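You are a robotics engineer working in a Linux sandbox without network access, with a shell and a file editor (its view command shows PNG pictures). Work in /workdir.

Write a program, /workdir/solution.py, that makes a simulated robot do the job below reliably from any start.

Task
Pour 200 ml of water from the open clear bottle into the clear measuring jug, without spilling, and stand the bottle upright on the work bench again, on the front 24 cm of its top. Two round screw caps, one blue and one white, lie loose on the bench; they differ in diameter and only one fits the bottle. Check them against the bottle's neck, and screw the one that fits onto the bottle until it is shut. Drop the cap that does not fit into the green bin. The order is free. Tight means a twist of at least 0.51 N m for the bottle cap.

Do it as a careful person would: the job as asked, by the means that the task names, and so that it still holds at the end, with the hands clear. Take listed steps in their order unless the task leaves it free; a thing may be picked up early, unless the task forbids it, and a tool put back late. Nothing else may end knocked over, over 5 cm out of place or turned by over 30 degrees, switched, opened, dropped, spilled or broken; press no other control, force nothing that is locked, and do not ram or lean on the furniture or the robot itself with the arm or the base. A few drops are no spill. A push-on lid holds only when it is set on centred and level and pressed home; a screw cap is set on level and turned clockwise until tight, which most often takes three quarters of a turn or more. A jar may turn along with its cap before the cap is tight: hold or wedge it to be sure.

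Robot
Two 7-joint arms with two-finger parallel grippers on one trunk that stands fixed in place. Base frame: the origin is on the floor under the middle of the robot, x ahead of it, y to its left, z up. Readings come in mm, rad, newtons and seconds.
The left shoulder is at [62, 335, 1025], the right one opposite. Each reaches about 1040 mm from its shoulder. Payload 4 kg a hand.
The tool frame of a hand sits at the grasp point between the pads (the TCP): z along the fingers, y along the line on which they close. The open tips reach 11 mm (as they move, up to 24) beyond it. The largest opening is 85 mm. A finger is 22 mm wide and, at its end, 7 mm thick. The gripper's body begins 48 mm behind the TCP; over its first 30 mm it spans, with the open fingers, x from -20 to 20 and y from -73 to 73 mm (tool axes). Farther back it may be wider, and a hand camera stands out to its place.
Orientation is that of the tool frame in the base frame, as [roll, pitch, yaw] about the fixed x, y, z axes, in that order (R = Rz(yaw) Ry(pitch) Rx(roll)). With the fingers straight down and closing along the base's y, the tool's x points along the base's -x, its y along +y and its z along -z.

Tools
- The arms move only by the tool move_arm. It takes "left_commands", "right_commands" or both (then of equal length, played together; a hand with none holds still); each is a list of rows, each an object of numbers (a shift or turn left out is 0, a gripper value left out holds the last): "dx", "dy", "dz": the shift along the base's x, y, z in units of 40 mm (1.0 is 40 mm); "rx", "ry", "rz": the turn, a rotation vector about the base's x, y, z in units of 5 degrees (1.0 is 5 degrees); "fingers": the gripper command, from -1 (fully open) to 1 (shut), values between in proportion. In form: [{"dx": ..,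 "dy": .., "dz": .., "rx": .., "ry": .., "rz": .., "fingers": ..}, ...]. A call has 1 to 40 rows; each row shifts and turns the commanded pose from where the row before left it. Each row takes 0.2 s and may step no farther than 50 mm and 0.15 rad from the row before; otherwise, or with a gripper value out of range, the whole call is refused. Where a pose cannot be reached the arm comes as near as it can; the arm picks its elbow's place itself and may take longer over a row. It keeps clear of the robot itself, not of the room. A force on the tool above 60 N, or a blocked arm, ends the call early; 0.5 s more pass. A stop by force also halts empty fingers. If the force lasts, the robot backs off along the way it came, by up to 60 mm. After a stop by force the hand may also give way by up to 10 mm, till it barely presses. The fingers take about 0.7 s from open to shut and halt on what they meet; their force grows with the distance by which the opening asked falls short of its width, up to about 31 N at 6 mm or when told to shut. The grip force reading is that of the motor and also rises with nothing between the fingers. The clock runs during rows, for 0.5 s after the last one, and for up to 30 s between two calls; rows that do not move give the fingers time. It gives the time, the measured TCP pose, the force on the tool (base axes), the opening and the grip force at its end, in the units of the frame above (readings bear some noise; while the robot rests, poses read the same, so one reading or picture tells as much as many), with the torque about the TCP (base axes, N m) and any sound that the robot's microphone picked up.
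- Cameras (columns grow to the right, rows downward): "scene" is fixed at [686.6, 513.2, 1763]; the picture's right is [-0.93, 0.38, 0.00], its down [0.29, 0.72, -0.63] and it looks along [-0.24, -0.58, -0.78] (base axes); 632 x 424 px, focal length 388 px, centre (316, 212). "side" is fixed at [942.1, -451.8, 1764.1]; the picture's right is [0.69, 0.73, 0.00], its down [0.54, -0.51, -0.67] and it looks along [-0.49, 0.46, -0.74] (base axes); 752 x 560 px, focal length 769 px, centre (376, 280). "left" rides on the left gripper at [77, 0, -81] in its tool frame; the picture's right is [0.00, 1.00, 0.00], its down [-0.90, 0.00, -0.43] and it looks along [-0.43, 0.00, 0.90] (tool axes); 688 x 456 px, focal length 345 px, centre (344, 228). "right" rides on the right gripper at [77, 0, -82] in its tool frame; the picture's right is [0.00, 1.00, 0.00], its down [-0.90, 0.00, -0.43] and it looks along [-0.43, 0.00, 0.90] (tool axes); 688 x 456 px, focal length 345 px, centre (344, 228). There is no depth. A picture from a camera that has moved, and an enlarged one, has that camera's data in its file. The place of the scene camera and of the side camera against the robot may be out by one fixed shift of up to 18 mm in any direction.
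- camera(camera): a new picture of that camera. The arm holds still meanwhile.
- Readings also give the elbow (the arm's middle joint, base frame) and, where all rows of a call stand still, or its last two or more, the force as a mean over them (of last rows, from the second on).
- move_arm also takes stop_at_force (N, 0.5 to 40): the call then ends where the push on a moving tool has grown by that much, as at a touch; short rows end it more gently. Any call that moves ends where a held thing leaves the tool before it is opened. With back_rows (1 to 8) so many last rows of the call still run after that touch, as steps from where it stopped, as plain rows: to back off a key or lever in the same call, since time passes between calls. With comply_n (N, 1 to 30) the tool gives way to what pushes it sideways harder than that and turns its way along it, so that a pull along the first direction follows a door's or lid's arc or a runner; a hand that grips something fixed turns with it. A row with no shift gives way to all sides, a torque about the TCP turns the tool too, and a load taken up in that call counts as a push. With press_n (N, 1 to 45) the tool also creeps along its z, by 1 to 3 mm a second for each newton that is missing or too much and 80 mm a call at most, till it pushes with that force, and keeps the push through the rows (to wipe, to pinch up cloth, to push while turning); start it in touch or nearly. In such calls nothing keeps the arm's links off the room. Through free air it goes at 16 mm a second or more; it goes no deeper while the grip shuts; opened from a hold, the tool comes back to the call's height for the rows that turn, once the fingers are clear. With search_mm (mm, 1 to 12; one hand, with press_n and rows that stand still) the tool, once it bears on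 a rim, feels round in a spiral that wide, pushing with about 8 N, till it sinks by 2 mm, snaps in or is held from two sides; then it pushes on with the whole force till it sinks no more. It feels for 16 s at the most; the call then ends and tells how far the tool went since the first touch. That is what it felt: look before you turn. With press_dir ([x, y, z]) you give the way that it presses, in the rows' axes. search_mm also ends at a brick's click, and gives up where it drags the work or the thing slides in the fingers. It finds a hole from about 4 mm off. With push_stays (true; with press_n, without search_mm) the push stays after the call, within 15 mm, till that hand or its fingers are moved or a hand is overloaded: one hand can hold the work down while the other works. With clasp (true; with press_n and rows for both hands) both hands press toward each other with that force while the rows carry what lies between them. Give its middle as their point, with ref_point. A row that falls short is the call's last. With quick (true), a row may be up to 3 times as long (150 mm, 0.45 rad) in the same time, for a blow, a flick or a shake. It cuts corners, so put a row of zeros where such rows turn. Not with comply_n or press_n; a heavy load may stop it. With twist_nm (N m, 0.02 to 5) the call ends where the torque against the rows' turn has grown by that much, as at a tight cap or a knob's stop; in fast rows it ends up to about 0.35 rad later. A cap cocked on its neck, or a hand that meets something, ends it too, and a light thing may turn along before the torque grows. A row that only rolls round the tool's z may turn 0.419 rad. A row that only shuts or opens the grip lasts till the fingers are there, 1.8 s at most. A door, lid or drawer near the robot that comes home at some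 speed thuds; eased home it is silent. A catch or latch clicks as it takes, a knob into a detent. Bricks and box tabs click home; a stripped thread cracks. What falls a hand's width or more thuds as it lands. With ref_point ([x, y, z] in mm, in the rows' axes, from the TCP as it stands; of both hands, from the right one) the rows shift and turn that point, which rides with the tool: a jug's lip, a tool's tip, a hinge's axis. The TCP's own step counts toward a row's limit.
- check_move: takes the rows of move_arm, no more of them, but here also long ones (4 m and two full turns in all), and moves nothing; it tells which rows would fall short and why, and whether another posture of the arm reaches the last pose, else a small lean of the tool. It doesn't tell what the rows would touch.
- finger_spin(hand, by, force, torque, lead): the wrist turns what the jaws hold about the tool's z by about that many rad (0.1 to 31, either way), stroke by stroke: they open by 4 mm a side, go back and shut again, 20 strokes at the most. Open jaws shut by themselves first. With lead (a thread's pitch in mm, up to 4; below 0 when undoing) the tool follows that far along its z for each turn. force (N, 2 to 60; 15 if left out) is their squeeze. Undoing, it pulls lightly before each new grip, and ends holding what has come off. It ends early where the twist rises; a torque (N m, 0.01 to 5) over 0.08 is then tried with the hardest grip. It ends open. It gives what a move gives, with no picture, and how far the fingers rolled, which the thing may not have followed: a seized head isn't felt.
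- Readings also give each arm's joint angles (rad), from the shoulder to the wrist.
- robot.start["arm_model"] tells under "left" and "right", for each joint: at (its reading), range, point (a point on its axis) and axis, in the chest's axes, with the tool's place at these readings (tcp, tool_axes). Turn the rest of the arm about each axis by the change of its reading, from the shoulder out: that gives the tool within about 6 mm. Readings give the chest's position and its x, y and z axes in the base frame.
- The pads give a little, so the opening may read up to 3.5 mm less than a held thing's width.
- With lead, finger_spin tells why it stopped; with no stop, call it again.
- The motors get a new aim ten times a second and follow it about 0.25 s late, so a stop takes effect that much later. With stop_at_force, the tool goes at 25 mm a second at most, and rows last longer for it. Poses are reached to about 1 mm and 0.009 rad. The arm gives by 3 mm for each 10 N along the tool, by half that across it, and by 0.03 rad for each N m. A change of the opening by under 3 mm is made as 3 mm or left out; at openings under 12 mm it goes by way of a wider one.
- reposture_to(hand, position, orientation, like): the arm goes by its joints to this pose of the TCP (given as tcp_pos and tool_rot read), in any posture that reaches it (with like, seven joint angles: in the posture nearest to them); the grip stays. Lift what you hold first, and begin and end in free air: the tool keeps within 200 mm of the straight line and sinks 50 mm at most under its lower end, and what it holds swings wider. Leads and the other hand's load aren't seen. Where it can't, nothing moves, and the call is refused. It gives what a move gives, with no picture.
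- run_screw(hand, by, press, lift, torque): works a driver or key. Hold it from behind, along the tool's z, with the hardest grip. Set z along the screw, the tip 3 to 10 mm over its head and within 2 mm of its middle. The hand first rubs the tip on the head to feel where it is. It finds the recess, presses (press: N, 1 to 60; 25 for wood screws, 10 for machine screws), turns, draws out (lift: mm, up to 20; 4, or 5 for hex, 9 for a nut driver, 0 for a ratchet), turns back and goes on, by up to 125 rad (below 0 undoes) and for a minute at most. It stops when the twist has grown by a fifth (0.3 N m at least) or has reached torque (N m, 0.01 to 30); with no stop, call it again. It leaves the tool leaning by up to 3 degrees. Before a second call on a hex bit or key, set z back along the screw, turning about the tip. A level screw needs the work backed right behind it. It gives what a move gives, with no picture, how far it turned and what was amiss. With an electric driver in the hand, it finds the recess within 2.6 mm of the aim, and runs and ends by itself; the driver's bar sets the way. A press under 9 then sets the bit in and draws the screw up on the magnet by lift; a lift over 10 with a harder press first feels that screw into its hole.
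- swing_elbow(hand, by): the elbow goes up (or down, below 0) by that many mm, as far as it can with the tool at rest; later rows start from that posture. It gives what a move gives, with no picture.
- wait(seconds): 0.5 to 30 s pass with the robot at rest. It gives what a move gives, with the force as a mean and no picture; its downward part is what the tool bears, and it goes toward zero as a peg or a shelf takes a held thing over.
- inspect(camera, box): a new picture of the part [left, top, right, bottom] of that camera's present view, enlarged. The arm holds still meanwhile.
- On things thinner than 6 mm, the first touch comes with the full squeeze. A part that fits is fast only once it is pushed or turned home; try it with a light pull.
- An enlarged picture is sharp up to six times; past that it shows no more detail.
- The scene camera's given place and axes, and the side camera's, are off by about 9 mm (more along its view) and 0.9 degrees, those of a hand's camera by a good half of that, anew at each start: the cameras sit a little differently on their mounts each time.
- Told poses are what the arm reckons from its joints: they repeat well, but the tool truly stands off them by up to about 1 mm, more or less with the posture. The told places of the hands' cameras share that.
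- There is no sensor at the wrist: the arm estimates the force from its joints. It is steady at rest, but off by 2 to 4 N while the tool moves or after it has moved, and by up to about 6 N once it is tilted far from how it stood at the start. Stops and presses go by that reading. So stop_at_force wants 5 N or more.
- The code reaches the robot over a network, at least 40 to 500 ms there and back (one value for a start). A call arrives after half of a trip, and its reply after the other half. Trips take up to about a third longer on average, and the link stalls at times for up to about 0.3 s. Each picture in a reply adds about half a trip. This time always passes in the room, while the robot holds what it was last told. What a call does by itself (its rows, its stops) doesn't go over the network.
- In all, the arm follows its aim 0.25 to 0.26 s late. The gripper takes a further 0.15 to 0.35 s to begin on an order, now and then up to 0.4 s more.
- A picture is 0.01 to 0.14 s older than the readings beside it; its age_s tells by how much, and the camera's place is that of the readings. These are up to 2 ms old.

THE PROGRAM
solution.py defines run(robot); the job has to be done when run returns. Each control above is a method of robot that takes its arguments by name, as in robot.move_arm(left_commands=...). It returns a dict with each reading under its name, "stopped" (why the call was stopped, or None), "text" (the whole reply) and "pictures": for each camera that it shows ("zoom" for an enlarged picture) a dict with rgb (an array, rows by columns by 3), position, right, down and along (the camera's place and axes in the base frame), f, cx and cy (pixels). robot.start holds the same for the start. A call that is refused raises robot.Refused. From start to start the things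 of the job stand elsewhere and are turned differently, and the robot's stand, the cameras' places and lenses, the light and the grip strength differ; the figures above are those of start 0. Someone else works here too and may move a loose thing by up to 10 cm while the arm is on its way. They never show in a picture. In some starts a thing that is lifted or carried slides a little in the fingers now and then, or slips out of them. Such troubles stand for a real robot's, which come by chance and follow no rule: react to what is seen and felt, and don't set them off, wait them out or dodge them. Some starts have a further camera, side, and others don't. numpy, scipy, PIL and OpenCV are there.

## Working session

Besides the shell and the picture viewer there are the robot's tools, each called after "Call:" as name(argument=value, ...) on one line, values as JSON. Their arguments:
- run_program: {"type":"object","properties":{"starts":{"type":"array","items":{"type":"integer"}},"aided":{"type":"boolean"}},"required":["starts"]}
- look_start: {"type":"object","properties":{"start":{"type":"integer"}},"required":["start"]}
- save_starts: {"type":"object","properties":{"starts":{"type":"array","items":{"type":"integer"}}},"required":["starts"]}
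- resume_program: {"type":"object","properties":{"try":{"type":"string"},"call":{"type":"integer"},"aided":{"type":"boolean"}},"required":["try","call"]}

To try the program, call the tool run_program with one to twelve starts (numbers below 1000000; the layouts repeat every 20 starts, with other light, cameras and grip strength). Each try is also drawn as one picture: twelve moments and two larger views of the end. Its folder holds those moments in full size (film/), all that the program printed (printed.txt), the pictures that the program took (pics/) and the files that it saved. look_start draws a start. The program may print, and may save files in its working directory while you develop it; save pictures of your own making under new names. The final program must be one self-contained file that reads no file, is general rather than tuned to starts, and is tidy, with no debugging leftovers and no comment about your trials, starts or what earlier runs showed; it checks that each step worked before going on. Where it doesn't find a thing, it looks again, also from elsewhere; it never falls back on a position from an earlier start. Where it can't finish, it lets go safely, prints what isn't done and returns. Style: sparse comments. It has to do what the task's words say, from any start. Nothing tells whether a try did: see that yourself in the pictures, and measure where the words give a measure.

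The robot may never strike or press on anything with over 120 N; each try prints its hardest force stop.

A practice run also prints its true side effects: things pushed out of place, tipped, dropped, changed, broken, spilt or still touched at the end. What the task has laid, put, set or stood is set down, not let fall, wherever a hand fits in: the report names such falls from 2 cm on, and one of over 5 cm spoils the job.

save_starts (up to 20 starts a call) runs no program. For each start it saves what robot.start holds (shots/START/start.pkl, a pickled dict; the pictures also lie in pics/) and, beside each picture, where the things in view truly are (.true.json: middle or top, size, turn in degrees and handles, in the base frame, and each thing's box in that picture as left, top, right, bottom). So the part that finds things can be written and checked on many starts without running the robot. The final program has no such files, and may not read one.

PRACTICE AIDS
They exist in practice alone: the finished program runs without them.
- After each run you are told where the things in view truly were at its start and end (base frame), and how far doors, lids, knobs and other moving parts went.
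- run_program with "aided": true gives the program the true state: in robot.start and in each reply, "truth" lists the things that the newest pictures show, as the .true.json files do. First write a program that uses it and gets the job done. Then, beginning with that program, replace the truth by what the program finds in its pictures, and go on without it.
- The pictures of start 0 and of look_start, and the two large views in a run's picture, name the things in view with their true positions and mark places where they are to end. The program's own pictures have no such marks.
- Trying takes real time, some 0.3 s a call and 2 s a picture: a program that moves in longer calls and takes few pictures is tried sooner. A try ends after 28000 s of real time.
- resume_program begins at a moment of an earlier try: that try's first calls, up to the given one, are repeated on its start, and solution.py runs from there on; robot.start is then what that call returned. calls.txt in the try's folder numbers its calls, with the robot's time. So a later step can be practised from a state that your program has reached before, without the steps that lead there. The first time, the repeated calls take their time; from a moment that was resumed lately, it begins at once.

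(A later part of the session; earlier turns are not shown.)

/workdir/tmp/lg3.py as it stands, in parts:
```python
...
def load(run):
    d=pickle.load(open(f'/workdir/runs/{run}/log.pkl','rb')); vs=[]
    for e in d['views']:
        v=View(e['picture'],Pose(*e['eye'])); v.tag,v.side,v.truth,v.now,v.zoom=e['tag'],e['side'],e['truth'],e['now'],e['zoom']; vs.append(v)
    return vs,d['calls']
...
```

```bash
cd /workdir && sed -n 480,940p solution.py
```

```text
class Wheel(Thing):
    """A cap that stands on its edge, with its axis along the yaw."""

    MARKS, LEAST = Cap.MARKS, 0.32

    def __init__(self, cap):
        super().__init__(cap.name)
        self.colour, self.shade, self.r = cap.colour, cap.shade / 8, cap.radii[0]

    def stands_out(self, view, feet):
        top, around = (np.sort(sample(getattr(view, self.colour), view.project(feet[:, None] + P)))
                       for P in (circle(5, 2 * self.r - 1, 6), circle(40, self.r, 12)))
        return np.clip(2 * (top[:, 2] + self.shade - around[:, 10]), 0, 1)

    def score(self, views, feet):
        arc = self.r * (toward(span(120, 10))[:, ::-1] + UP)
        rims = np.array([arc + [x, 0, 0] for x in (-CAP_H / 2, CAP_H / 2)]) @ turned(self.yaw).T
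        return sum(v.along(feet[:, None, None] + rims).mean((1, 2)) * self.stands_out(v, feet) for v in views)

    def likeliest(self, views, places):
        places = places[np.argsort(sum(self.stands_out(v, places) for v in views))[-3000:]]
        tries = {}
        for self.yaw in range(0, 180, 6):
            tries[self.yaw] = super().likeliest(views, places)
        self.yaw = max(tries, key=lambda yaw: tries[yaw][1])
        return tries[self.yaw]


class Bin(Thing):
    CORNERS = np.array([[1, 1, 1], [-1, 1, 1], [-1, -1, 1], [1, -1, 1]]) * np.r_[BIN_HALF - 1, BIN_H]
    RIM = np.linspace(CORNERS, np.roll(CORNERS, 1, 0), 12, axis=1)[:, 1:-1]
    MARKS = RIM.reshape(-1, 3) * [0.9, 0.88, 1]
    LEAST = 0.21

    def from_wall(self, P):
        """Level distance from the wall; below zero inside."""
        q = abs(((P - self.foot) @ turned(self.yaw))[..., :2]) - (BIN_HALF - 2)
        return corner_gap(q[..., 0], q[..., 1])

    def gap(self, P):
        return corner_gap(abs(self.from_wall(P)) - 2, P[..., 2] - self.foot[2] - BIN_H)

    def score(self, views, feet):
        rim, inside = self.RIM @ turned(self.yaw).T, self.MARKS @ turned(self.yaw).T
        total = 0
        for v in views:
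            sides = v.along(feet[:, None, None] + rim).mean(2)
            green = sample(v.green, v.project(feet[:, None] + inside)).mean(1)
            total = total + np.minimum(sides[:, ::2].mean(1), sides[:, 1::2].mean(1)) * green
        return total

    def search(self, views, places):
        tops = places + BIN_H * UP
        showing = sum(v.shows_lit(tops) for v in views)
        green = sum(sample(v.green, v.project(tops)) for v in views) > 0.7 * np.maximum(showing, 1)
        rows = len(np.unique(places[:, 0]))
        count, labels = cv2.connectedComponents(np.uint8(green).reshape(rows, -1))
        if count < 2:
            return False
        patch = places[labels.ravel() == np.bincount(labels.ravel())[1:].argmax() + 1]
        centre, size, angle = cv2.minAreaRect(np.float32(patch[:, :2]))
        before, tries = self.yaw, []
        if self.foot is not None:
            tries.append((self.refine(views, self.foot)[1], before, tuple(self.foot)))
        for self.yaw in angle + 90 * (size[0] < size[1]) + span(8, 2):
            foot, score = self.refine(views, np.r_[centre, patch[0, 2]])
            tries.append((score, self.yaw, tuple(foot)))
        score, yaw, foot = max(tries)
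        if score < self.LEAST * 2:
            self.yaw = before
            return False
        self.foot, self.yaw = np.array(foot), yaw
        return True


class Bench:
    """The bench and what is known of the things on it."""

    def __init__(self, middle):
        self.middle, self.edge = middle, None
        self.bottle, self.jug, self.bin = Bottle('bottle'), Jug('jug'), Bin('green bin')
        self.caps = [Cap('blue', 0), Cap('white', 2)]
        self.things = [self.bottle, self.jug, self.bin, *self.caps]
        self.trusted = []

    @property
    def z(self):
        return self.middle[2]

    @property
    def standing(self):
        return [thing for thing in self.things if thing.foot is not None]

    def find(self, thing, views, anywhere):
        """Looks for the thing in its place, then round it, and then, if asked to, all over the bench."""
        if thing.foot is not None and (thing.stays(views) or thing.search(views, area(thing.foot, 150, 3))):
            return True
        return anywhere and thing.search(views, area(self.middle, (280, 690), 3))

    def measure(self, views):
        self.middle[2] = np.mean([cap.measure(views) for cap in self.caps])
        for thing in self.things:
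            thing.foot = thing.refine(views, np.r_[thing.foot[:2], self.z])[0]
        xs = np.arange(200, min(thing.foot[0] for thing in self.things))
        self.edge = xs[outline_score(views, grid(xs, span(300, 10), [self.z])[:, :, 0]).argmax()]

    def gap(self, P, skip=None):
        return min(thing.gap(P).min() for thing in self.standing if thing is not skip)

    def gear_gap(self, P):
        """Least distance of the points from the zone behind the front strip where equipment may stand."""
        behind, up, from_bin = P[:, 0] - self.edge, P[:, 2] - self.z, self.bin.from_wall(P)
        low = corner_gap(FRONT_STRIP + 25 - behind, up - np.where(from_bin < 90, BIN_H, 100))
        return np.minimum(low, corner_gap(440 - behind, 200 - up))[from_bin > 0].min()

    def share_shown(self, view, thing):
        if view.eye.p[2] < self.z + thing.EYE_HEIGHT or thing in self.trusted:
            return 0
        marks = thing.marks()
        rays = np.linspace(marks, view.eye.p, 40)[1:]
        hidden = [(other.gap(rays) < 2).any(0) for other in self.standing if other not in (thing, self.jug)]
        return (view.shows_lit(marks) & ~np.any(hidden, 0)).mean()

    def locates(self, view, thing):
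        """Whether the view shows enough of the thing, from high enough, to tell its place."""
        return self.share_shown(view, thing) > 0.55 and unit(view.eye.p - thing.marks())[:, 2].min() > 0.42

    def missed(self, view, things):
        """The first of the things, or a later one near it, that the view should show in its place and does not."""
        for thing in things:
            if thing.foot is None or norm(thing.foot - things[0].foot) > 300:
                continue
            share = self.share_shown(view, thing)
            if share > (0.55 if thing is things[0] else 0.8):
                if thing.refine([view], thing.foot)[1] < share * thing.LEAST / 2:
                    return thing
        return None


def millilitres(level):
    r0, r1 = jug_radius(JUG_FLOOR) - JUG_WALL, jug_radius(level) - JUG_WALL
    return np.pi / 3000 * (level - JUG_FLOOR) * (r0 * r0 + r0 * r1 + r1 * r1)


class Gauge:
    """Reads the water in the jug from close-ups, against one taken from the same place while it was empty."""

    LEVELS = np.arange(JUG_FLOOR - 8, 56, 0.2)

    def __init__(self, empty, foot):
        self.empty = empty
        to_eye = empty.eye.p - foot
        self.facing = bearing(to_eye)
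        near = toward(self.facing + span(75, 3))
        sides = toward(self.facing + np.array([[1], [-1]]) * np.degrees(np.arccos(55 / norm(to_eye[:2]))))
        heights = np.linspace(8, 45, 20)[:, None]
        curves = [(circle(jug_radius(JUG_FLOOR) - JUG_WALL, JUG_FLOOR, 96), 2),
                  (near * (JUG_FOOT_R - 0.5) + 0.4 * UP, 1)]
        curves += [(out * (jug_radius(heights) + dr) + heights * UP, 0.3) for out in sides for dr in (0.3, -JUG_WALL)]

        def score(feet):
            return sum(empty.along(feet[:, None] + curve).mean(-1) * weight for curve, weight in curves) / 4.2

        places = np.concatenate([area(foot + dz * UP, 9, 0.45) for dz in (-1.5, 0, 1.5)])
        self.foot, self.fit = climb(score, best_of(score, places)[0], (0.6, 0.6, 0.3))

    def wall(self, angles):
        radii = jug_radius(self.LEVELS) - JUG_WALL
        return self.foot + toward(self.facing + angles) * radii[:, None, None] + self.LEVELS[:, None, None] * UP

    def read(self, view):
        """Millilitres up to the level where a new edge runs round the wall and the changed part of it ends."""
        change = blur(np.log(view.rgb + 12) - np.log(self.empty.rgb + 12), 1.3)
        change = abs(change - np.median(change, (0, 1))).max(2)
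        change = np.clip(change / max(3 * np.percentile(change, 35), 0.02) - 0.6, 0, 1)
        changed = sample(change, view.project(self.wall(180 + span(60, 1)))).mean(1)
        ring = self.wall(span(180, 2))
        edge = (view.along(ring) - 0.7 * np.maximum(self.empty.along(ring), 0)).mean(1)
        score = gaussian_filter1d(edge, 4) - 7 * gaussian_filter1d(changed, 6, order=1)
        if score.max() < 0.05:
            return 0.0
        top = np.maximum(score - 0.7 * score.max(), 0) * (abs(self.LEVELS - self.LEVELS[score.argmax()]) < 4)
        return max(millilitres(top @ self.LEVELS / top.sum()), 0.0)


# ---------------------------------------------------------------- the arms

def block(*limits):
    """Points on the faces of a box."""
    P = grid(*[np.linspace(lo, hi, int((hi - lo) / 16) + 2) for lo, hi in limits]).reshape(-1, 3)
    return P[(np.isclose(P, P.min(0)) | np.isclose(P, P.max(0))).any(1)]


HAND = np.concatenate([
    block((-11, 11), (43, 55), (-28, 11)), block((-11, 11), (-55, -43), (-28, 11)),
    block((-11, 11), (-36, 36), (22, 23)), block((-19, 19), (-74, 74), (-92, -28)),
    block((-55, -30), (-20, 20), (-118, -82)), block((62, 96), (-22, 22), (-113, -83)),
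    block((33, 77), (-45, 45), (-165, -143)),
    *[circle(38 if z > -240 else 50, z, 12) for z in range(-100, -370, -20)]])

# Poses above the bench with joint angles for them, given for the left arm; the right one mirrors it.
STATIONS = {'down': ((410, 400, 1200), (0, 90, -60), (0.1, 0.16, -0.05, 1.2, 0.0, 1.8, 0.95)),
            'level': ((470, 350, 1200), (-75, 10, 0), (-0.45, 0.3, 0.09, 1.85, 1.85, -1.75, -0.9))}


class Arm:
    def __init__(self, robot, side, readings):
        self.robot, self.side, self.readings = robot, side, readings
        self.mirror = 1 if side == 'left' else -1
        model = readings['arm_model'][side]
        shoulder, elbow, wrist = np.array(model['point'])[[1, 3, 5]]
        self.shoulder = readings['chest position'] + shoulder @ np.array(readings['chest axes'])
        self.upper, self.fore, self.hand = norm(np.array([elbow - shoulder, wrist - elbow, model['tcp'] - wrist]))
        self.mount, self.calibrated = self.pose.inverse @ camera_pose(readings['pictures'][side]), False
        self.posture, self.way_out = 'down', []
        self.load = self.load_pose = None

    def call(self, tool, **arguments):
        try:
            reply = getattr(self.robot, tool)(**arguments)
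        except self.robot.Refused as refusal:
            raise Trouble(f'{tool} was refused: {refusal}')
        self.readings.update(reply)
        return reply

    def reading(self, name):
        return np.array(self.readings[f'{self.side}_{name}'])

    @property
    def pose(self):
        return Pose(self.reading('tcp_pos'), Rot.from_euler('xyz', self.reading('tool_rot')).as_matrix())

    @property
    def heading(self):
        return bearing(self.pose.R[:, 1]) + 90

    @property
    def body(self):
        return HAND if self.load is None else np.concatenate([HAND, self.load_pose.place(self.load.SKIN)])

    @property
    def carried(self):
        """The pose of the load's foot."""
        return self.pose @ self.load_pose

    def holding(self, pose):
        """The tool's pose that gives the load this pose."""
        return pose @ self.load_pose.inverse

    def sweep(self, start, end):
        return np.concatenate([step.place(self.body) for step in start.line_to(end, 30)])

    def look(self, box=None, settle=True):
        if settle:
            self.call('wait', seconds=0.5)
        if box is None:
            picture = self.call('camera', camera=self.side)['pictures'][self.side]
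        else:
            picture = self.call('inspect', camera=self.side, box=[round(v) for v in box.tolist()])['pictures']['zoom']
        return View(picture, self.pose @ self.mount)

    def follow_slide(self, view):
        """Corrects the load's pose in the hand by what the view shows."""
        self.load_pose = self.load_pose @ Pose(self.load.slide(view.within(self.carried)), np.eye(3))

    def calibrate(self, views):
        error = mount_error(views, self.mount)
        self.mount, self.calibrated = self.mount @ error, True
        for view in views:
            view.eye = view.eye @ error

    def strain(self, pose):
        """1 if the pose is too far out for the arm, -1 if it is too near, else 0."""
        wrist = pose.back(self.hand).p - self.shoulder
        d, out = norm(wrist), unit(wrist)
        if not 290 < d < self.upper + self.fore - 25:
            return 1 if d > 290 else -1
        along = (d ** 2 + self.upper ** 2 - self.fore ** 2) / (2 * d)
        elbow = out * along + unit(UP - out * out[2]) * np.sqrt(self.upper ** 2 - along ** 2)
        return int(unit(wrist - elbow) @ pose.R[:, 2] < np.cos(1.96))

    def lifted(self, pose, height):
        """The pose raised until hand and load are over the height, and shifted into reach."""
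        pose = pose.shifted(UP * max(0, height - pose.place(self.body)[:, 2].min()))
        inward = unit((self.shoulder - pose.back(self.hand).p) * FLAT)
        for _ in range(25):
            pose = pose.shifted(8 * inward * self.strain(pose))
        return pose

    def vantage(self, target, heading):
        """A pose from which the camera looks down on the target, if possible from that side of it."""
        eye = target + 380 * UP + 130 * toward(heading)
        for _ in range(40):
            along = unit(target + 40 * UP - eye)
            right = unit(np.cross(along, toward(heading)))
            pose = Pose(eye, np.column_stack([right, np.cross(along, right), along])) @ self.mount.inverse
            eye = eye + 10 * unit((self.shoulder - eye) * FLAT) * self.strain(pose)
        return pose

    def rows(self, path, mm, rad):
        rows = []
        for start, end in zip([self.pose, *path], path):
            shift, turn = start.step_to(end)
            count = int(max(norm(shift) / mm, norm(turn) / rad)) + 1
            step = np.r_[shift / 40, np.degrees(turn) / 5] / count
            rows += [dict(zip(('dx', 'dy', 'dz', 'rx', 'ry', 'rz'), step.tolist()))] * count
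        return rows

    def reaches(self, path):
        reply = self.call('check_move', **{self.side + '_commands': self.rows(path, 1000, 1.5)})
        return 'every row is in reach' in reply['text']

    def route(self, way):
        """A path to the first of these poses from which the others are in reach; the tool may spin the long way."""
        end, (shift, turn) = way[0], self.pose.step_to(way[0])
        spin = -2 * np.pi * np.sign(turn @ self.pose.R[:, 2]) * UP
        paths = [[end]]
        if self.posture == 'down':
            paths.append([Pose(self.pose.p + shift * k, rotv(turn * k) @ self.pose.R @ rotv(spin * k))
                          for k in (0.25, 0.5, 0.75, 1)])
        return next((path for path in paths if self.reaches(path + way[1:])), None)

    def push(self, rows, **options):
        for first in range(0, len(rows), 40):
            reply = self.call('move_arm', **{self.side + '_commands': rows[first:first + 40]}, **options)
            if reply['stopped']:
                break
        return reply

    def follow(self, path, mm=45, rad=0.14, exact=True, **options):
        if self.load:
            mm, rad = min(mm, 25), min(rad, 0.08)
        stopped = self.push(self.rows(path, mm, rad), **options)['stopped']
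        if self.load and not self.grips(self.load):
            lost, self.load = self.load, None
            raise Trouble(f'the {lost.name} has slipped out of the hand')
        shift, turn = self.pose.step_to(path[-1])
        if stopped or exact and (norm(shift) > 8 or norm(turn) > 0.06):
            raise Trouble(f'the {self.side} hand did not get there: {stopped or "out of reach"}')

    def enter(self, pose):
        """A slow step down among the things, to be retraced by leave."""
        self.way_out.append(self.pose)
        self.follow([pose], mm=20, stop_at_force=14)

    def leave(self, height):
        """Retraces the way in and rises until hand and load are over the height."""
        path = self.way_out[::-1] or [self.pose]
        self.way_out = []
        self.follow(path + [self.lifted(path[-1], height)], mm=30)

    def touch_down(self, depth):
        """Lowers the hand by up to depth; tells whether something stopped it."""
        return bool(self.push(self.rows([self.pose.shifted(-depth * UP)], 3, 1), stop_at_force=8)['stopped'])

    def fingers(self, command):
        self.push([{'fingers': command}])

    def grips(self, thing):
        return abs(self.reading('grip_width') + 1 - thing.width) < 4.5

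    def grip(self, thing):
        self.fingers(1)
        if not self.grips(thing):
            raise Trouble(f'the fingers did not close on the {thing.name}')

    def take(self, thing):
        self.grip(thing)
        self.load, self.load_pose = thing, self.pose.inverse @ Pose(thing.foot, turned(self.heading))
        thing.foot = None

    def adopt(self, posture):
        if posture != self.posture:
            self.park(posture)

    def park(self, posture=None):
        posture = posture or self.posture
        (x, y, z), (heading, dip, roll), joints = STATIONS[posture]
        pose = Pose(np.array([x, y * self.mirror, z], float), aim(heading * self.mirror, dip, roll * self.mirror))
        if posture != self.posture:
            self.park()
        path = self.route([pose]) if posture == self.posture else None
        if path is None:
            if isinstance(self.load, Bottle):
                raise Trouble('the bottle cannot be carried back upright')
            self.call('reposture_to', hand=self.side, position=pose.p.tolist(), like=list(joints),
                      orientation=Rot.from_matrix(pose.R).as_euler('xyz').tolist())
            self.posture = posture
        self.follow(path or [pose])


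# ---------------------------------------------------------------- the job

class Job:
    def __init__(self, robot):
        readings = dict(robot.start)
        self.left, self.right = self.arms = [Arm(robot, side, readings) for side in ('left', 'right')]
        self.bench = Bench(np.array([600, -30, self.left.shoulder[2] - 145]))
        self.fitting = self.spare = self.trouble = None
        self.poured = 0.0

    @property
    def ceiling(self):
        """Height over which nothing stands."""
        return self.bench.z + (JUG_H + 35 if self.left.load is self.bench.bottle else BOTTLE_H + 24)

    # Looking

    def views_round(self, arm, target):
        views = [arm.look()]
        for side in (-110, -40, 40, 110):
            path = arm.route([arm.vantage(target, bearing(target - arm.shoulder) + side * arm.mirror)])
            if path:
                arm.follow(path, exact=False)
                views.append(arm.look())
        arm.park()
        if not arm.calibrated:
            arm.calibrate(views)
        return views

    def survey(self, missed=None):
        """Looks over the bench, and from elsewhere while a thing is lost; returns the views and what stays lost."""
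        bench, all_views = self.bench, []
        unseen = [thing for thing in bench.things if thing not in (self.left.load, bench.bottle.cap)]
        lost = [thing for thing in unseen if thing.foot is None or thing is missed]
        for x, y in ((-60, 190), (30, 130), (-110, 440)):
            views = []
            for arm in self.arms:
                if arm.load is None:
                    arm.adopt('down')
                    views += self.views_round(arm, bench.middle + [x, y * arm.mirror, 0])
            all_views += views
            unseen = lost = [thing for thing in unseen if not bench.find(thing, views, thing in lost) and thing in lost]
            if not lost:
                break
        return all_views, lost

    def take_stock(self):
        """Finds everything and checks the caps against the neck: the one that fits is as wide as the neck's collar."""
        views, unseen = self.survey()
        if unseen:
            raise Trouble('not found: ' + ', '.join(thing.name for thing in unseen))
        self.bench.measure(views)
        collar = self.bench.bottle.collar_radius(views)
        self.fitting, self.spare = sorted(self.bench.caps, key=lambda cap: abs(cap.radii[0] - collar))
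        fits, other = (f'{cap.name} ({2 * cap.radii[0]:.0f} mm)' for cap in (self.fitting, self.spare))
        print(f'The collar of the neck is {2 * collar:.0f} mm wide: the {fits} fits, the {other} does not.')

    def confirm(self, view, thing):
        if self.bench.missed(view, [thing]):
            raise Missing(thing)

    def withdraw(self):
        """Parks the hands; the one that has reached farther across goes first."""
        for arm in sorted(self.arms, key=lambda arm: arm.pose.p[1] * arm.mirror):
            arm.leave(self.ceiling)
            arm.park()

    # Getting to things
```

```bash
cd /workdir && sed -n 940,1392p solution.py
```

```text
    def plan(self, arm, options, skip):
        """The clearest and cheapest of the options (cost, pose, run-up): a path to above it, and the way down."""
        bench, rated = self.bench, []
        for cost, pose, run_up in sorted(options, key=lambda option: option[0]):
            if sum(total < cost for total, _ in rated) > 5:
                break
            near = pose.back(run_up)
            if arm.strain(pose) or arm.strain(near):
                continue
            way = [arm.lifted(near, self.ceiling), near, pose]
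            down, inward = arm.sweep(way[0], near), arm.sweep(near, pose)
            gap = min(bench.gap(down), bench.gap(inward, skip))
            if gap > 3:
                crowding = max(0, 25 - gap) ** 2 / 8 + max(0, 15 - bench.gear_gap(np.r_[down, inward]))
                rated.append((cost + crowding, way))
        for _ in range(2):
            for _, way in sorted(rated, key=lambda item: item[0])[:12]:
                path = arm.route(way)
                if path:
                    return path, way
            arm.park()
        raise Trouble(f'the {arm.side} hand has no clear way')

    def approach(self, arm, thing, options, skip=None):
        """Brings the hand to one of the options' poses at the thing, looking before every step."""
        bench = self.bench
        if thing.foot is None:
            raise Hopeless(f'the {thing.name} is not found')
        for _ in range(3):
            path, (high, near, pose) = self.plan(arm, options(), skip)
            arm.follow(path)
            planned, views = thing.foot, []
            for step in high.line_to(near, 80) + (near.line_to(pose, 55) if norm(pose.p - near.p) else []):
                view = arm.look()
                missed = bench.missed(view, [thing, bench.bottle, bench.jug, bench.bin])
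                if missed:
                    break
                if bench.locates(view, thing):
                    views.append(view)
                    thing.foot = thing.refine(views, thing.foot)[0]
                arm.enter(step.shifted(thing.foot - planned))
            else:
                return
            if not missed.search([view], area(missed.foot, 130, 2.5)):
                break
            arm.leave(self.ceiling)
        raise Missing(missed)

    def let_go(self, arm, opening=-1):
        arm.load.foot = np.r_[arm.carried.p[:2], self.bench.z]
        arm.load = None
        arm.fingers(opening)

    def free_spots(self):
        """Places on the front strip with room for both hands to work on the bottle, each with its cost."""
        bench = self.bench
        for x, y in itertools.product((80, 110, 140, 170), range(100, 381, 20)):
            spot = np.array([bench.edge + x, y, bench.z])
            room = min(thing.gap(spot + 8 * UP) for thing in bench.standing)
            if room > BOTTLE_R + 20 and not self.left.strain(Pose(spot + 270 * UP, aim(0, 90))):
                yield max(0, 140 - room) + abs(x - 110) / 5 + abs(y - 260) / 8, spot

    def set_down(self):
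        """Stands what the left hand holds on a free spot and backs off."""
        arm = self.left
        best = -75 if arm.posture == 'level' else 60
        options = [(cost + abs(turn) / 3, arm.holding(Pose(spot + 45 * UP, turned(best + turn))), 0)
                   for cost, spot in self.free_spots() for turn in span(60, 15)]
        path, (_, low, _) = self.plan(arm, options, None)
        arm.follow(path)
        arm.enter(low)
        if not arm.touch_down(60):
            raise Trouble(f'the {arm.load.name} did not meet the bench')
        arm.follow([arm.pose.shifted(0.5 * UP)])
        self.let_go(arm)
        arm.way_out = []
        arm.follow([arm.pose.back(90)], mm=25)

    # The bottle and the jug

    def grasps_of_bottle(self, best, height, run_ups):
        grip = self.bench.bottle.foot + height * UP
        for turn, dip, run_up in itertools.product(span(48, 8), (10, 18), run_ups):
            yield abs(turn) / 3 + 2 * (dip - 10) + (run_ups[0] - run_up) / 10, Pose(grip, aim(best + turn, dip)), run_up

    def take_bottle(self):
        arm, bottle = self.left, self.bench.bottle
        arm.adopt('level')
        self.approach(arm, bottle, lambda: self.grasps_of_bottle(-65, GRIP_Z, (100, 75)), bottle)
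        arm.take(bottle)
        arm.way_out = []
        arm.follow([arm.pose.shifted(15 * UP)], mm=8)
        arm.leave(self.ceiling)

    def face_jug(self):
        """Brings the right camera low down in front of the jug."""
        arm, jug = self.right, self.bench.jug
        arm.adopt('down')

        def options():
            for heading, distance in itertools.product(range(20, 111, 10), (265, 245)):
                R = aim(heading, 43, 180)
                eye = jug.foot + 95 * UP - distance * toward(heading)
                yield abs(heading - 50) / 3 + (265 - distance) / 2, Pose(eye - R @ arm.mount.p, R), 0

        self.approach(arm, jug, options)

    def pouring_poses(self, heading):
        """The tool's pose at each tilt of the bottle, with its lip over the jug and as low as is safe."""
        arm, jug = self.left, self.bench.jug
        lip = np.array([0, -NECK_R, BOTTLE_H])

        def pose(tilt, height):
            R = turned(tilt, toward(heading)) @ turned(heading)
            return arm.holding(Pose(jug.foot + 25 * toward(heading + 90) + height * UP - R @ lip, R))

        def clear(tilt, height):
            body = pose(tilt, height).place(arm.body)
            return min(self.bench.gap(body), self.bench.gear_gap(body)) > 20

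        tilts = range(0, 111, 10)
        heights = [next((height for height in range(JUG_H + 40, 420, 5) if clear(tilt, height)), 420) for tilt in tilts]
        return lambda tilt: pose(tilt, np.interp(tilt, tilts, heights))

    def over_jug(self):
        """Carries the bottle over the jug and tilts it, though not so far that it runs."""
        arm = self.left
        for heading in (-30, -45, -60, -15, -75, 0):
            pose = self.pouring_poses(heading)
            way = [arm.lifted(pose(tilt), self.ceiling) for tilt in (0, 20, 40, 55)]
            if arm.reaches(way + [pose(tilt) for tilt in (60, 70, 80, 90, 98)]):
                arm.follow(way[:1])
                arm.way_out = way[:-1]
                arm.follow(way[1:])
                return pose
        raise Trouble('the bottle cannot be tilted over the jug')

    def fill_jug(self):
        if self.poured < 25:
            self.pour()
        if abs(self.poured - WANTED_ML) > 15:
            raise Hopeless(f'the jug holds about {self.poured:.0f} ml')
        print(f'Poured {self.poured:.0f} ml.')

    def pour(self):
        bench, left, right = self.bench, self.left, self.right
        if left.load is None:
            self.face_jug()
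            self.take_bottle()
        left.follow_slide(left.look())
        if left.load_pose.inverse.p[2] > GRIP_Z + 25:
            self.set_down()
            raise Trouble('the bottle has slid far down between the fingers')
        if not right.way_out:
            self.face_jug()
        pose = self.over_jug()
        left.follow_slide(left.look())
        view = right.look()
        self.confirm(view, bench.jug)
        left.way_out.append(left.pose)
        left.follow([pose(60), pose(66)], mm=12, rad=0.04)
        box = view.box_round(bench.jug.foot + np.concatenate([circle(52, 0), circle(55, 55)]))
        gauge = Gauge(right.look(box), bench.jug.foot)
        if gauge.fit < 0.25:
            raise Trouble('the foot of the jug is not clear to see')
        self.run_water(pose, lambda: gauge.read(right.look(box, settle=False)))
        left.follow([pose(70), pose(60)], rad=0.05)
        left.leave(self.ceiling)

    def run_water(self, pose, read):
        """Tilts in steps, stops early and tops up if need be. What a step sets free is pending: it runs out late."""
        arm, ml_per_degree, lag = self.left, 21.5, 3.0
        tilt, pending = 66.0, 0.0
        for early in (8, 2, 2, 2):
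            arm.follow([pose(tilt)], rad=0.02)
            while self.poured < WANTED_ML - early and tilt < 100:
                began = arm.readings['time_s']
                step = np.clip(0.7 * (WANTED_ML + 7 - self.poured - pending) / ml_per_degree, 0, 2)
                tilt, pending = tilt + step, pending + step * ml_per_degree
                arm.follow([pose(tilt)], rad=0.02)
                seen = read()
                run_out = pending * (1 - np.exp((began - arm.readings['time_s']) / lag))
                pending -= run_out
                rise = seen - self.poured
                if self.poured > 25:
                    rise = run_out if rise < -10 else np.clip((rise + run_out) / 2, run_out / 3, run_out + 15)
                self.poured += min(rise, 80)
            arm.follow([pose(tilt - 8)], rad=0.05)
            arm.call('wait', seconds=2.5)
            self.poured = read()
            if self.poured > WANTED_ML - 5 or tilt >= 100:
                break

    def stand_bottle(self):
        bench, arm = self.bench, self.left
        if arm.load is not bench.bottle:
            if bench.bottle.foot is None:
                raise Hopeless('the bottle is not found')
            self.confirm(arm.look(), bench.bottle)
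            if BOTTLE_R < bench.bottle.foot[0] - bench.edge < FRONT_STRIP - BOTTLE_R:
                return
            self.take_bottle()
        arm.follow_slide(arm.look())
        self.set_down()
        self.confirm(arm.look(), bench.bottle)
        self.withdraw()

    # The caps

    def take_cap(self, cap, leans=range(-36, 37, 6)):
        arm = self.left
        if arm.load:
            raise Trouble(f'the left hand still holds the {arm.load.name}')
        arm.adopt('down')
        if cap.wheel:
            self.topple(cap, (1, -1))

        def options():
            outward = bearing(cap.foot - arm.shoulder)
            for turn, lean in itertools.product(span(150, 15), leans):
                yield abs(turn - 30) / 15 + abs(lean), Pose(cap.foot, turned(outward + turn)) @ cap.grasp(lean), 90

        self.approach(arm, cap, options, cap)
        arm.take(cap)
        arm.leave(self.ceiling)

    def topple(self, cap, sides):
        """Lays a cap that stands on its edge flat: one finger pushes it over to one of these sides."""
        arm, bench, wheel = self.left, self.bench, cap.wheel
        stroke = 40 * toward(wheel.yaw)

        def options():
            for side, finger, turn, aside in itertools.product(sides, (1, -1), span(90, 30), span(10, 10)):
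                R = aim(wheel.yaw + 90 * side * finger + turn, 90)
                tip = wheel.foot - 0.65 * side * stroke + aside * toward(wheel.yaw + 90) + 1.5 * wheel.r * UP
                pose, landing = Pose(tip - R @ [0, 46 * finger, 11], R), wheel.foot + side * stroke
                room = min(bench.gap(landing, cap), landing[0] - bench.edge)
                if bench.gap(pose.shifted(side * stroke).place(HAND), cap) > 3:
                    yield max(0, 70 - room) + abs(turn) / 10 + abs(aside) / 2, pose, 90

        self.approach(arm, wheel, options, cap)
        arm.follow([arm.pose.shifted(stroke * np.sign((wheel.foot - arm.pose.p) @ stroke))], mm=5, stop_at_force=14)
        arm.way_out = []
        arm.leave(self.ceiling)
        cap.wheel, (cap.foot, score) = None, cap.likeliest([arm.look()], area(wheel.foot, 90, 2))
        if score < cap.LEAST:
            raise Missing(cap)

    def turn_over(self, cap):
        """Takes the cap at a slant, stands it on its edge and tips it on by another quarter turn."""
        arm = self.left
        self.take_cap(cap, (52,))
        arm.load_pose = arm.load_pose @ Pose(np.array([cap.width / 2, 0, CAP_H / 2]), turned(-90, LEFT))
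        self.set_down()
        cap.wheel = Wheel(cap)
        cap.wheel.foot, cap.wheel.yaw = cap.foot, arm.heading
        arm.leave(self.ceiling)
        self.topple(cap, (1,))

    def fetch_fitting_cap(self):
        """Takes the cap from above and open side down; if need be it is first moved to a free spot or turned over."""
        arm, cap = self.left, self.fitting
        for _ in range(4):
            self.take_cap(cap)
            steep, view = arm.pose.R[2, 2] < -0.94, arm.look()
            arm.follow_slide(view)
            if steep and not cap.open_side_up(view.within(arm.carried)):
                return
            self.set_down()
            arm.leave(self.ceiling)
            if steep:
                self.turn_over(cap)
        raise Trouble(f'the {cap.name} cannot be held open side down')

    def at_neck(self, height, heading):
        """The left hand's pose for a cap on the bottle's axis, with its lower edge at this height."""
        foot = self.bench.bottle.foot + height * UP
        if self.left.load:
            return self.left.holding(Pose(foot, turned(heading)))
        return Pose(foot, turned(heading)) @ Cap.grasp(0)

    def over_neck(self):
        arm, bottle = self.left, self.bench.bottle

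        def options():
            for turn in span(120, 15):
                heading = bearing(bottle.foot - arm.shoulder) + turn
                swing = abs((heading - arm.heading + 180) % 360 - 180)
                yield abs(turn - 45) / 15 + swing / 30, self.at_neck(BOTTLE_H + 75, heading), 0

        self.approach(arm, bottle, options, bottle)

    def watch_neck(self):
        """Follows the bottle from the left hand above it; returns the view."""
        bottle, view = self.bench.bottle, self.left.look()
        self.confirm(view, bottle)
        if self.bench.locates(view, bottle):
            bottle.foot = bottle.refine([view], bottle.foot)[0]
        return view

    def hold_bottle(self):
        arm, bottle = self.right, self.bench.bottle
        path, (_, near, pose) = self.plan(arm, self.grasps_of_bottle(65, 85, (170,)), bottle)
        arm.follow(path)
        for step in (near, pose.back(60), pose):
            self.watch_neck()
            arm.enter(step)
        arm.grip(bottle)

    def seat_cap(self):
        """Lowers the cap until it has sunk over the neck; where it bears on the rim, the hand feels round."""
        arm, bottle, cap = self.left, self.bench.bottle, self.fitting

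        def sunk():
            return arm.carried.p[2] < bottle.foot[2] + SEAT_Z + 4

        for _ in range(3):
            arm.follow_slide(self.watch_neck())
            arm.enter(self.at_neck(BOTTLE_H + 7, arm.heading))
            touched = arm.touch_down(22)
            if touched and not sunk():
                arm.push([{}] * 3, press_n=10, search_mm=4)
            if touched and sunk() and arm.grips(cap):
                bottle.cap, arm.load = cap, None
                return
            arm.follow([arm.way_out.pop()])
        raise Trouble('the cap does not go over the neck')

    def cap_on_neck(self):
        """Finds the cap between the open fingers; returns how far it leans, in degrees."""
        bottle, cap, view = self.bench.bottle, self.fitting, self.left.look()
        foot, score = bottle.refine([view], bottle.foot)
        if score < cap.LEAST:
            bottle.cap = None
            raise Trouble('the cap is not on the neck')
        top = fit_disc([view], foot + (SEAT_Z + CAP_H) * UP, cap.radii[0] - 0.2, [0, 1, 2, 4, 5])[0]
        bottle.foot = np.r_[top.p[:2], self.bench.z]
        return np.degrees(norm(logv(top.R)))

    def screw_cap(self):
        """Turns the cap until it is tight, and once more to see that it goes no farther."""
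        arm, bottle, cap = self.left, self.bench.bottle, self.fitting
        self.cap_on_neck()
        arm.follow([self.at_neck(SEAT_Z, arm.heading)], mm=10)
        for _ in range(4):
            reply = arm.call('finger_spin', hand='left', by=8, force=25, torque=TIGHT_NM, lead=3)
            if reply['stopped'] and reply['fingers rolled'] < 0.25:
                break
        else:
            raise Trouble('the cap does not come tight')
        if self.cap_on_neck() > 4:
            arm.call('finger_spin', hand='left', by=-8, force=60, lead=-3)
            if arm.grips(cap):
                bottle.cap, cap.foot = None, arm.pose.p - cap.grasp(0).p
                arm.take(cap)
            raise Trouble('the cap sits askew')

    def shut_bottle(self):
        left = self.left
        self.right.adopt('level')
        if self.bench.bottle.cap is None:
            self.fetch_fitting_cap()
        self.over_neck()
        self.hold_bottle()
        if left.load:
            self.seat_cap()
        else:
            self.watch_neck()
            left.enter(self.at_neck(SEAT_Z, left.heading))
        left.fingers(-0.45)
        left.way_out = []
        self.screw_cap()
        self.clear_hands()

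    def bin_spare_cap(self):
        arm, box, cap = self.left, self.bench.bin, self.spare
        if cap.foot is not None and box.from_wall(cap.foot) < 0:
            return
        self.take_cap(cap)

        def options():
            outward = bearing(box.foot - arm.shoulder)
            for along, turn, lean in itertools.product(span(40, 20), span(120, 15), (0, 10, 20, 30)):
                R = turned(-lean, toward(outward + 90)) @ aim(outward + turn, 90)
                foot = box.foot + along * toward(box.yaw) + (15 + lean / 3) * UP
                yield abs(along) / 8 + abs(turn) / 20 + lean / 3, Pose(foot - R @ arm.load_pose.p, R), 90

        self.approach(arm, box, options)
        self.let_go(arm, -0.5)
        arm.leave(self.ceiling)
        arm.fingers(-1)
        cap.foot, score = cap.likeliest([arm.look()], area(box.foot, 80, 2))
        if score < cap.LEAST or box.from_wall(cap.foot) > 0:
            cap.foot = None
            raise Trouble(f'the {cap.name} is not seen in the bin')
        arm.park()

    # The whole

    def clear_hands(self):
        """Opens and parks the hands; a cap is set down, the bottle is kept."""
        self.right.fingers(-1)
        if self.left.load is None and self.left.reading('finger_force') > 3:
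            self.left.fingers(-0.45 if self.left.reading('grip_width') < 50 else -1)
        self.withdraw()
        if self.left.load in self.bench.caps:
            self.set_down()
            self.withdraw()
        if self.left.load is None:
            self.left.fingers(-1)

    def empty_hands(self):
        if self.left.load:
            self.set_down()
            self.clear_hands()

    def recover(self):
        """Gets the hands clear and looks over the bench. A thing that was missed but has not moved is trusted."""
        self.clear_hands()
        missed = self.trouble.thing
        before = missed and missed.foot
        lost = self.survey(missed)[1]
        if missed and missed not in lost and norm(missed.foot - before) < 8:
            self.bench.trusted.append(missed)
        self.trouble = None

    def attempt(self, step, tries=5):
        self.bench.trusted = []
        for _ in range(tries):
            try:
                if self.trouble:
                    self.recover()
                step()
                return True
            except Trouble as trouble:
                print(f'Trouble: {trouble}.')
                self.trouble = trouble
                if isinstance(trouble, Hopeless):
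                    break
        return False


def run(robot):
    job = Job(robot)
    stand = 'standing the bottle on the front of the bench', job.stand_bottle
    steps = [('pouring the water', job.fill_jug), stand, ('shutting the bottle', job.shut_bottle),
             ('putting the other cap into the bin', job.bin_spare_cap), stand]
    ready = job.attempt(job.take_stock, tries=2)
    done = {name: ready and job.attempt(step) for name, step in steps}
    job.attempt(job.empty_hands, tries=3)
    undone = [name for name in done if not done[name]]
    print('Not done: ' + '; '.join(undone) + '.' if undone else 'The job is done.')
```

```bash
cd /workdir && ls; ls runs/026_start2052; python3 - <<'E'
import json,glob
f=sorted(glob.glob('/workdir/shots/*/pics/*scene.true.json'))[0]
print(f); d=json.load(open(f)); print(json.dumps(d)[:3500])
E
for r in runs/026_*; do echo $r; cat $r/printed.txt; done
```

```text
dev
mk.sh
mkfinal.py
old
pics
runs
shots
solution.py
start0
tmp
calls.txt
film
film.png
pics
printed.txt
solution.py
/workdir/shots/0/pics/000_scene.true.json
{"time_s": 0.0, "things": [{"name": "water bottle", "centre": [589.0, -1.0, 979.0], "size": [72.0, 72.0, 198.0], "yaw": 41.0, "tilt": 0, "foot_top_z": [880.0, 1078.0], "box": [259, 214, 292, 276]}, {"name": "measuring jug", "centre": [587.0, -279.0, 952.0], "size": [173.0, 120.0, 145.0], "yaw": -86.0, "tilt": 0, "foot_top_z": [880.0, 1025.0], "handles": [[593.0, -359.0, 960.0]], "box": [223, 143, 269, 208]}, {"name": "bench front edge", "top": [500.0, -100.0, 880.0], "size": [230.0, 2000.0], "yaw": 180.0}, {"name": "canister cap", "centre": [480.0, -80.0, 888.0], "size": [48.0, 48.0, 16.0], "yaw": 180.0, "tilt": 0, "foot_top_z": [880.0, 896.0], "box": [298, 220, 315, 237]}, {"name": "passed bin", "centre":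 [657.0, 162.0, 910.0], "size": [160.0, 115.0, 60.0], "yaw": 44.0, "tilt": 0, "foot_top_z": [880.0, 940.0], "box": [232, 283, 309, 371]}, {"name": "bottle cap", "centre": [480.0, 120.0, 888.0], "size": [42.0, 42.0, 16.0], "yaw": 180.0, "tilt": 0, "foot_top_z": [880.0, 896.0], "box": [327, 279, 344, 297]}]}
runs/026_start2010
The collar of the neck is 41 mm wide: the blue cap (41 mm) fits, the white cap (48 mm) does not.
Poured 203 ml.
The job is done.
runs/026_start2031
The collar of the neck is 41 mm wide: the blue cap (41 mm) fits, the white cap (48 mm) does not.
Poured 199 ml.
The job is done.
runs/026_start2052
The collar of the neck is 41 mm wide: the blue cap (41 mm) fits, the white cap (48 mm) does not.
Trouble: the bottle has slipped out of the hand.
Trouble: the bottle has slipped out of the hand.
Poured 211 ml.
The job is done.
runs/026_start2073
The collar of the neck is 42 mm wide: the blue cap (41 mm) fits, the white cap (48 mm) does not.
Poured 207 ml.
The job is done.
runs/026_start2094
The collar of the neck is 41 mm wide: the blue cap (41 mm) fits, the white cap (48 mm) does not.
Poured 200 ml.
The job is done.
runs/026_start2115
The collar of the neck is 42 mm wide: the blue cap (41 mm) fits, the white cap (48 mm) does not.
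Trouble: the jug is not seen where it was.
Poured 206 ml.
The job is done.
runs/026_start2136
The collar of the neck is 42 mm wide: the blue cap (41 mm) fits, the white cap (48 mm) does not.
Poured 200 ml.
The job is done.
runs/026_start2157
The collar of the neck is 42 mm wide: the blue cap (41 mm) fits, the white cap (48 mm) does not.
Poured 211 ml.
The job is done.
runs/026_start2178
The collar of the neck is 42 mm wide: the blue cap (41 mm) fits, the white cap (48 mm) does not.
Poured 199 ml.
The job is done.
runs/026_start2199
The collar of the neck is 42 mm wide: the blue cap (41 mm) fits, the white cap (48 mm) does not.
Poured 201 ml.
The job is done.
```

```bash
cd /workdir && for r in runs/019_* runs/02[0-6]_*; do echo -n "$r: "; grep -h -i "poured" $r/printed.txt | tr '\n' ' '; ls $r/pics/*zoom.png 2>/dev/null | wc -l; done; cat mk.sh; cat dev/x_short.py; ls dev tmp | head -120
```

```text
runs/019_start103: Poured 200 ml. 19
runs/019_start105: Poured 205 ml. 15
runs/019_start110: Poured 203 ml. 15
runs/019_start111: Poured 208 ml. 16
runs/019_start113: Poured 201 ml. 17
runs/019_start116: Poured 202 ml. 16
runs/019_start117: Poured 198 ml. 21
runs/019_start118: Poured 199 ml. 20
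runs/020_start200: Poured 202 ml. 18
runs/020_start201: Poured 197 ml. 18
runs/020_start202: Poured 206 ml. 15
runs/020_start204: Poured 206 ml. 16
runs/020_start206: Poured 200 ml. 21
runs/020_start207: Poured 203 ml. 18
runs/020_start208: Poured 198 ml. 18
runs/020_start209: Poured 202 ml. 18
runs/021_start312: Poured 205 ml. 16
runs/021_start314: Poured 199 ml. 18
runs/021_start315: Poured 193 ml. 18
runs/021_start319: Poured 200 ml. 16
runs/021_start320: Poured 192 ml. 18
runs/021_start327: Poured 201 ml. 19
runs/021_start341: Poured 205 ml. 16
runs/021_start350: Poured 200 ml. 22
runs/022_start30: Poured 198 ml. 18
runs/022_start31: Poured 195 ml. 22
runs/022_start32: Poured 195 ml. 18
runs/022_start33: Poured 205 ml. 15
runs/022_start34: Poured 198 ml. 18
runs/022_start35: Poured 195 ml. 23
runs/023_start36: Poured 201 ml. 18
runs/023_start37: Poured 198 ml. 19
runs/023_start38: Poured 196 ml. 17
runs/023_start39: Poured 202 ml. 16
runs/024_start1000: Poured 200 ml. 19
runs/024_start1021: Poured 201 ml. 15
runs/024_start1042: Poured 201 ml. 18
runs/024_start1063: Poured 203 ml. 18
runs/024_start1084: Poured 207 ml. 17
runs/024_start1105: Poured 201 ml. 17
runs/024_start1126: Poured 201 ml. 20
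runs/024_start1147: Poured 203 ml. 19
runs/024_start1168: Poured 206 ml. 19
runs/024_start1189: Poured 200 ml. 20
runs/025_start40: Poured 201 ml. 21
runs/025_start43: Poured 201 ml. 19
runs/025_start46: Poured 197 ml. 21
runs/025_start49: Poured 201 ml. 17
runs/026_start2010: Poured 203 ml. 19
runs/026_start2031: Poured 199 ml. 15
runs/026_start2052: Poured 211 ml. 16
runs/026_start2073: Poured 207 ml. 16
runs/026_start2094: Poured 200 ml. 19
runs/026_start2115: Poured 206 ml. 16
runs/026_start2136: Poured 200 ml. 20
runs/026_start2157: Poured 211 ml. 15
runs/026_start2178: Poured 199 ml. 21
runs/026_start2199: Poured 201 ml. 19
#!/bin/bash
# mk.sh dry|wet [extra]: development build
cd /workdir
{ cat dev/p[0-8]_*.py; [ "$1" = dry ] && echo "DRY = True" || echo "DRY = False"; cat dev/p9_dev.py; [ -n "$2" ] && cat $2; } > solution.py
python3 -c "import solution" && wc -l solution.py

_water = Job.run_water
def water(self, pose, read):
    bias = [np.random.default_rng().choice([1.06, 1.08, 1.12])]
    DBG('bias', bias[0])
    def biased():
        if LOG['calls'][-1][0] == 'wait': bias[0] = 1
        return read() * bias[0]
    _water(self, pose, biased)
Job.run_water = water
def _run(robot):
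    job = Job(robot)
    job.attempt(job.take_stock); job.attempt(job.fill_jug); job.attempt(job.stand_bottle)
dev:
base.py
calib.py
e1.py
e2.py
e3.py
e4.py
e5.py
exp_lib.py
kin.py
p0_head.py
p1_view.py
p2_things.py
p3_arm.py
p4_job.py
p9_dev.py
s1.py
x_drop.py
x_flip.py
x_short.py
x_slide.py

tmp:
a.txt
a1.py
a2.py
a3.py
a3_014_start13.txt
a3_014_start15.txt
a3_014_start16.txt
a3_014_start17.txt
a3_015_start18.txt
a4.py
a5.py
a6.py
a7.py
a8.py
a9.py
b.txt
chk.py
ed.py
f1.py
f2.py
f3.py
g1.py
g2.py
g3.py
g4.py
g5.py
g6.py
h1.py
j1.py
j2.py
j3.py
j4.py
j5.py
k1.py
k2.py
k3.py
k4.py
lay.py
lg.py
lg2.py
lg3.py
m1.png
m2.png
mont.py
n1.py
n2.py
n3.py
o0.txt
o1.txt
off.py
plansim.py
prof.py
ps2.py
ps3.py
ps4.py
q.py
r1.py
r2.py
r3.py
r4.py
r5.py
r6.py
r7.py
r8.py
survey.pkl
t1.py
t2.py
```

```bash
cd /workdir && grep -n "inspect" -B1 -A1 runs/026_start2157/calls.txt | cut -c1-200 | head -90; grep -n "def run_water" -A32 dev/p4_job.py; cat mkfinal.py; cat tmp/lg3.py
```

```text
80-80 158.6 s wait
81:81 159.0 s inspect
82-82 161.3 s move_arm
83-83 162.7 s move_arm
84:84 163.1 s inspect
85-85 164.8 s move_arm
86:86 165.2 s inspect
87-87 167.1 s move_arm
88:88 167.5 s inspect
89-89 169.1 s move_arm
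90:90 169.5 s inspect
91-91 171.2 s move_arm
92:92 171.6 s inspect
93-93 173.2 s move_arm
94:94 173.7 s inspect
95-95 175.3 s move_arm
96:96 175.8 s inspect
97-97 177.4 s move_arm
98:98 177.8 s inspect
99-99 179.5 s move_arm
100:100 180.0 s inspect
101-101 181.6 s move_arm
102:102 182.1 s inspect
103-103 183.5 s move_arm
104:104 183.9 s inspect
105-105 185.3 s move_arm
106:106 185.7 s inspect
107-107 187.2 s move_arm
108:108 187.6 s inspect
109-109 189.5 s move_arm
110-110 192.9 s wait
111:111 193.3 s inspect
112-112 196.1 s move_arm
244:    def run_water(self, pose, read):
245-        """Tilts in steps, stops early and tops up if need be. What a step sets free is pending: it runs out late."""
246-        arm, ml_per_degree, lag = self.left, 21.5, 3.0
247-        tilt, pending = 66.0, 0.0
248-        for early in (8, 2, 2, 2):
249-            arm.follow([pose(tilt)], rad=0.02)
250-            while self.poured < WANTED_ML - early and tilt < 100:
251-                began = arm.readings['time_s']
252-                step = np.clip(0.7 * (WANTED_ML + 7 - self.poured - pending) / ml_per_degree, 0, 2)
253-                tilt, pending = tilt + step, pending + step * ml_per_degree
254-                arm.follow([pose(tilt)], rad=0.02)
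255-                seen = read()
256-                run_out = pending * (1 - np.exp((began - arm.readings['time_s']) / lag))
257-                pending -= run_out
258-                rise = seen - self.poured
259-                if self.poured > 25:
260-                    rise = run_out if rise < -10 else np.clip((rise + run_out) / 2, run_out / 3, run_out + 15)
261-                self.poured += min(rise, 80)
262-                DBG('pour', round(tilt, 2), round(self.poured), round(pending), round(seen), arm.readings['time_s'])
263-            arm.follow([pose(tilt - 8)], rad=0.05)
264-            arm.call('wait', seconds=2.5)
265-            self.poured = read()
266-            DBG('still', self.poured)
267-            if self.poured > WANTED_ML - 5 or tilt >= 100:
268-                break
269-
270-    def stand_bottle(self):
271-        bench, arm = self.bench, self.left
272-        if arm.load is not bench.bottle:
273-            if bench.bottle.foot is None:
274-                raise Hopeless('the bottle is not found')
275-            self.confirm(arm.look(), bench.bottle)
276-            if BOTTLE_R < bench.bottle.foot[0] - bench.edge < FRONT_STRIP - BOTTLE_R:
import ast, glob, re, collections, sys
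lines = [l for f in sorted(glob.glob('/workdir/dev/p[0-8]_*.py')) for l in open(f) if not l.lstrip().startswith('DBG(')]
src = ''.join(lines)
assert 'DBG' not in src
tree = ast.parse(src)
for n, l in enumerate(src.splitlines(), 1):
    if len(l) > 120: print('long', n, len(l))
words = collections.Counter(re.findall(r'[A-Za-z_]\w*', src))
for node in ast.walk(tree):
    if isinstance(node, (ast.FunctionDef, ast.ClassDef)) and words[node.name] < 2: print('unused def', node.name)
    if isinstance(node, ast.FunctionDef):
        stores = {n.id for n in ast.walk(node) if isinstance(n, ast.Name) and isinstance(n.ctx, ast.Store)} | {a.arg for a in node.args.args}
        loads = {n.id for n in ast.walk(node) if isinstance(n, ast.Name) and isinstance(n.ctx, ast.Load)}
        for name in stores - loads - {'_', 'self'}: print('unused local', node.name, name)
for node in tree.body:
    if isinstance(node, ast.Assign):
        for n in ast.walk(node.targets[0]):
            if isinstance(n, ast.Name) and words[n.id] < 2: print('unused global', n.id)
    if isinstance(node, (ast.Import, ast.ImportFrom)):
        for a in node.names:
            if words[a.asname or a.name] < 2: print('unused import', a.name)
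open('/workdir/solution.py', 'w').write(src)
print(len(src.splitlines()), 'lines')
import pickle,sys,glob,time,os,json
sys.path.insert(0,'/workdir/tmp')
from mont import mont
from PIL import Image
for f in sorted(glob.glob('/workdir/dev/p[0-8]_*.py')): exec(compile(open(f).read(),f,'exec'))
np.set_printoptions(precision=2,suppress=True,linewidth=220)
NAME={'bottle':'water bottle','jug':'measuring jug','green bin':'passed bin','blue cap':'bottle cap','white cap':'canister cap'}
def truth(k):
    T={}
    for f in glob.glob(f'/workdir/shots/{k%20}/pics/*.true.json'):
        d=json.load(open(f))
        for t in (d if isinstance(d,list) else d.get('things',d)): T[t['name']]=t
    return T
def foot_of(T,name):
    t=T[NAME[name]]; return np.r_[t['centre'][:2],880]-(14.5*toward(t['yaw']) if name=='jug' else 0)
def im(v,flip=False):
    a=v.rgb if hasattr(v,'rgb') else v
    return Image.fromarray(np.ascontiguousarray(np.clip(a[::-1,::-1] if flip else a,0,255).astype('uint8')))
def draw(v,curves,scale=1,flip=False,box=None,col=(255,0,0)):
    a=np.clip(v.rgb,0,255).astype('uint8'); o=np.zeros(2)
    if box is not None: box=np.array(box).astype(int); a=a[box[1]:box[3],box[0]:box[2]]; o=np.array(box[:2])
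    a=cv2.resize(a,None,fx=scale,fy=scale,interpolation=cv2.INTER_CUBIC)
    for c in curves:
        for u in (v.project(c).reshape(-1,2)+.5-o)*scale-.5:
            if abs(u).max()<1e4: cv2.circle(a,tuple(np.round(u).astype(int).tolist()),1,col,-1)
    return im(a,flip)
def load(run):
    d=pickle.load(open(f'/workdir/runs/{run}/log.pkl','rb')); vs=[]
    for e in d['views']:
        v=View(e['picture'],Pose(*e['eye'])); v.tag,v.side,v.truth,v.now,v.zoom=e['tag'],e['side'],e['truth'],e['now'],e['zoom']; vs.append(v)
    return vs,d['calls']
def tool(now,s): return Pose(np.array(now[s+'_tcp_pos']),Rot.from_euler('xyz',now[s+'_tool_rot']).as_matrix())
```

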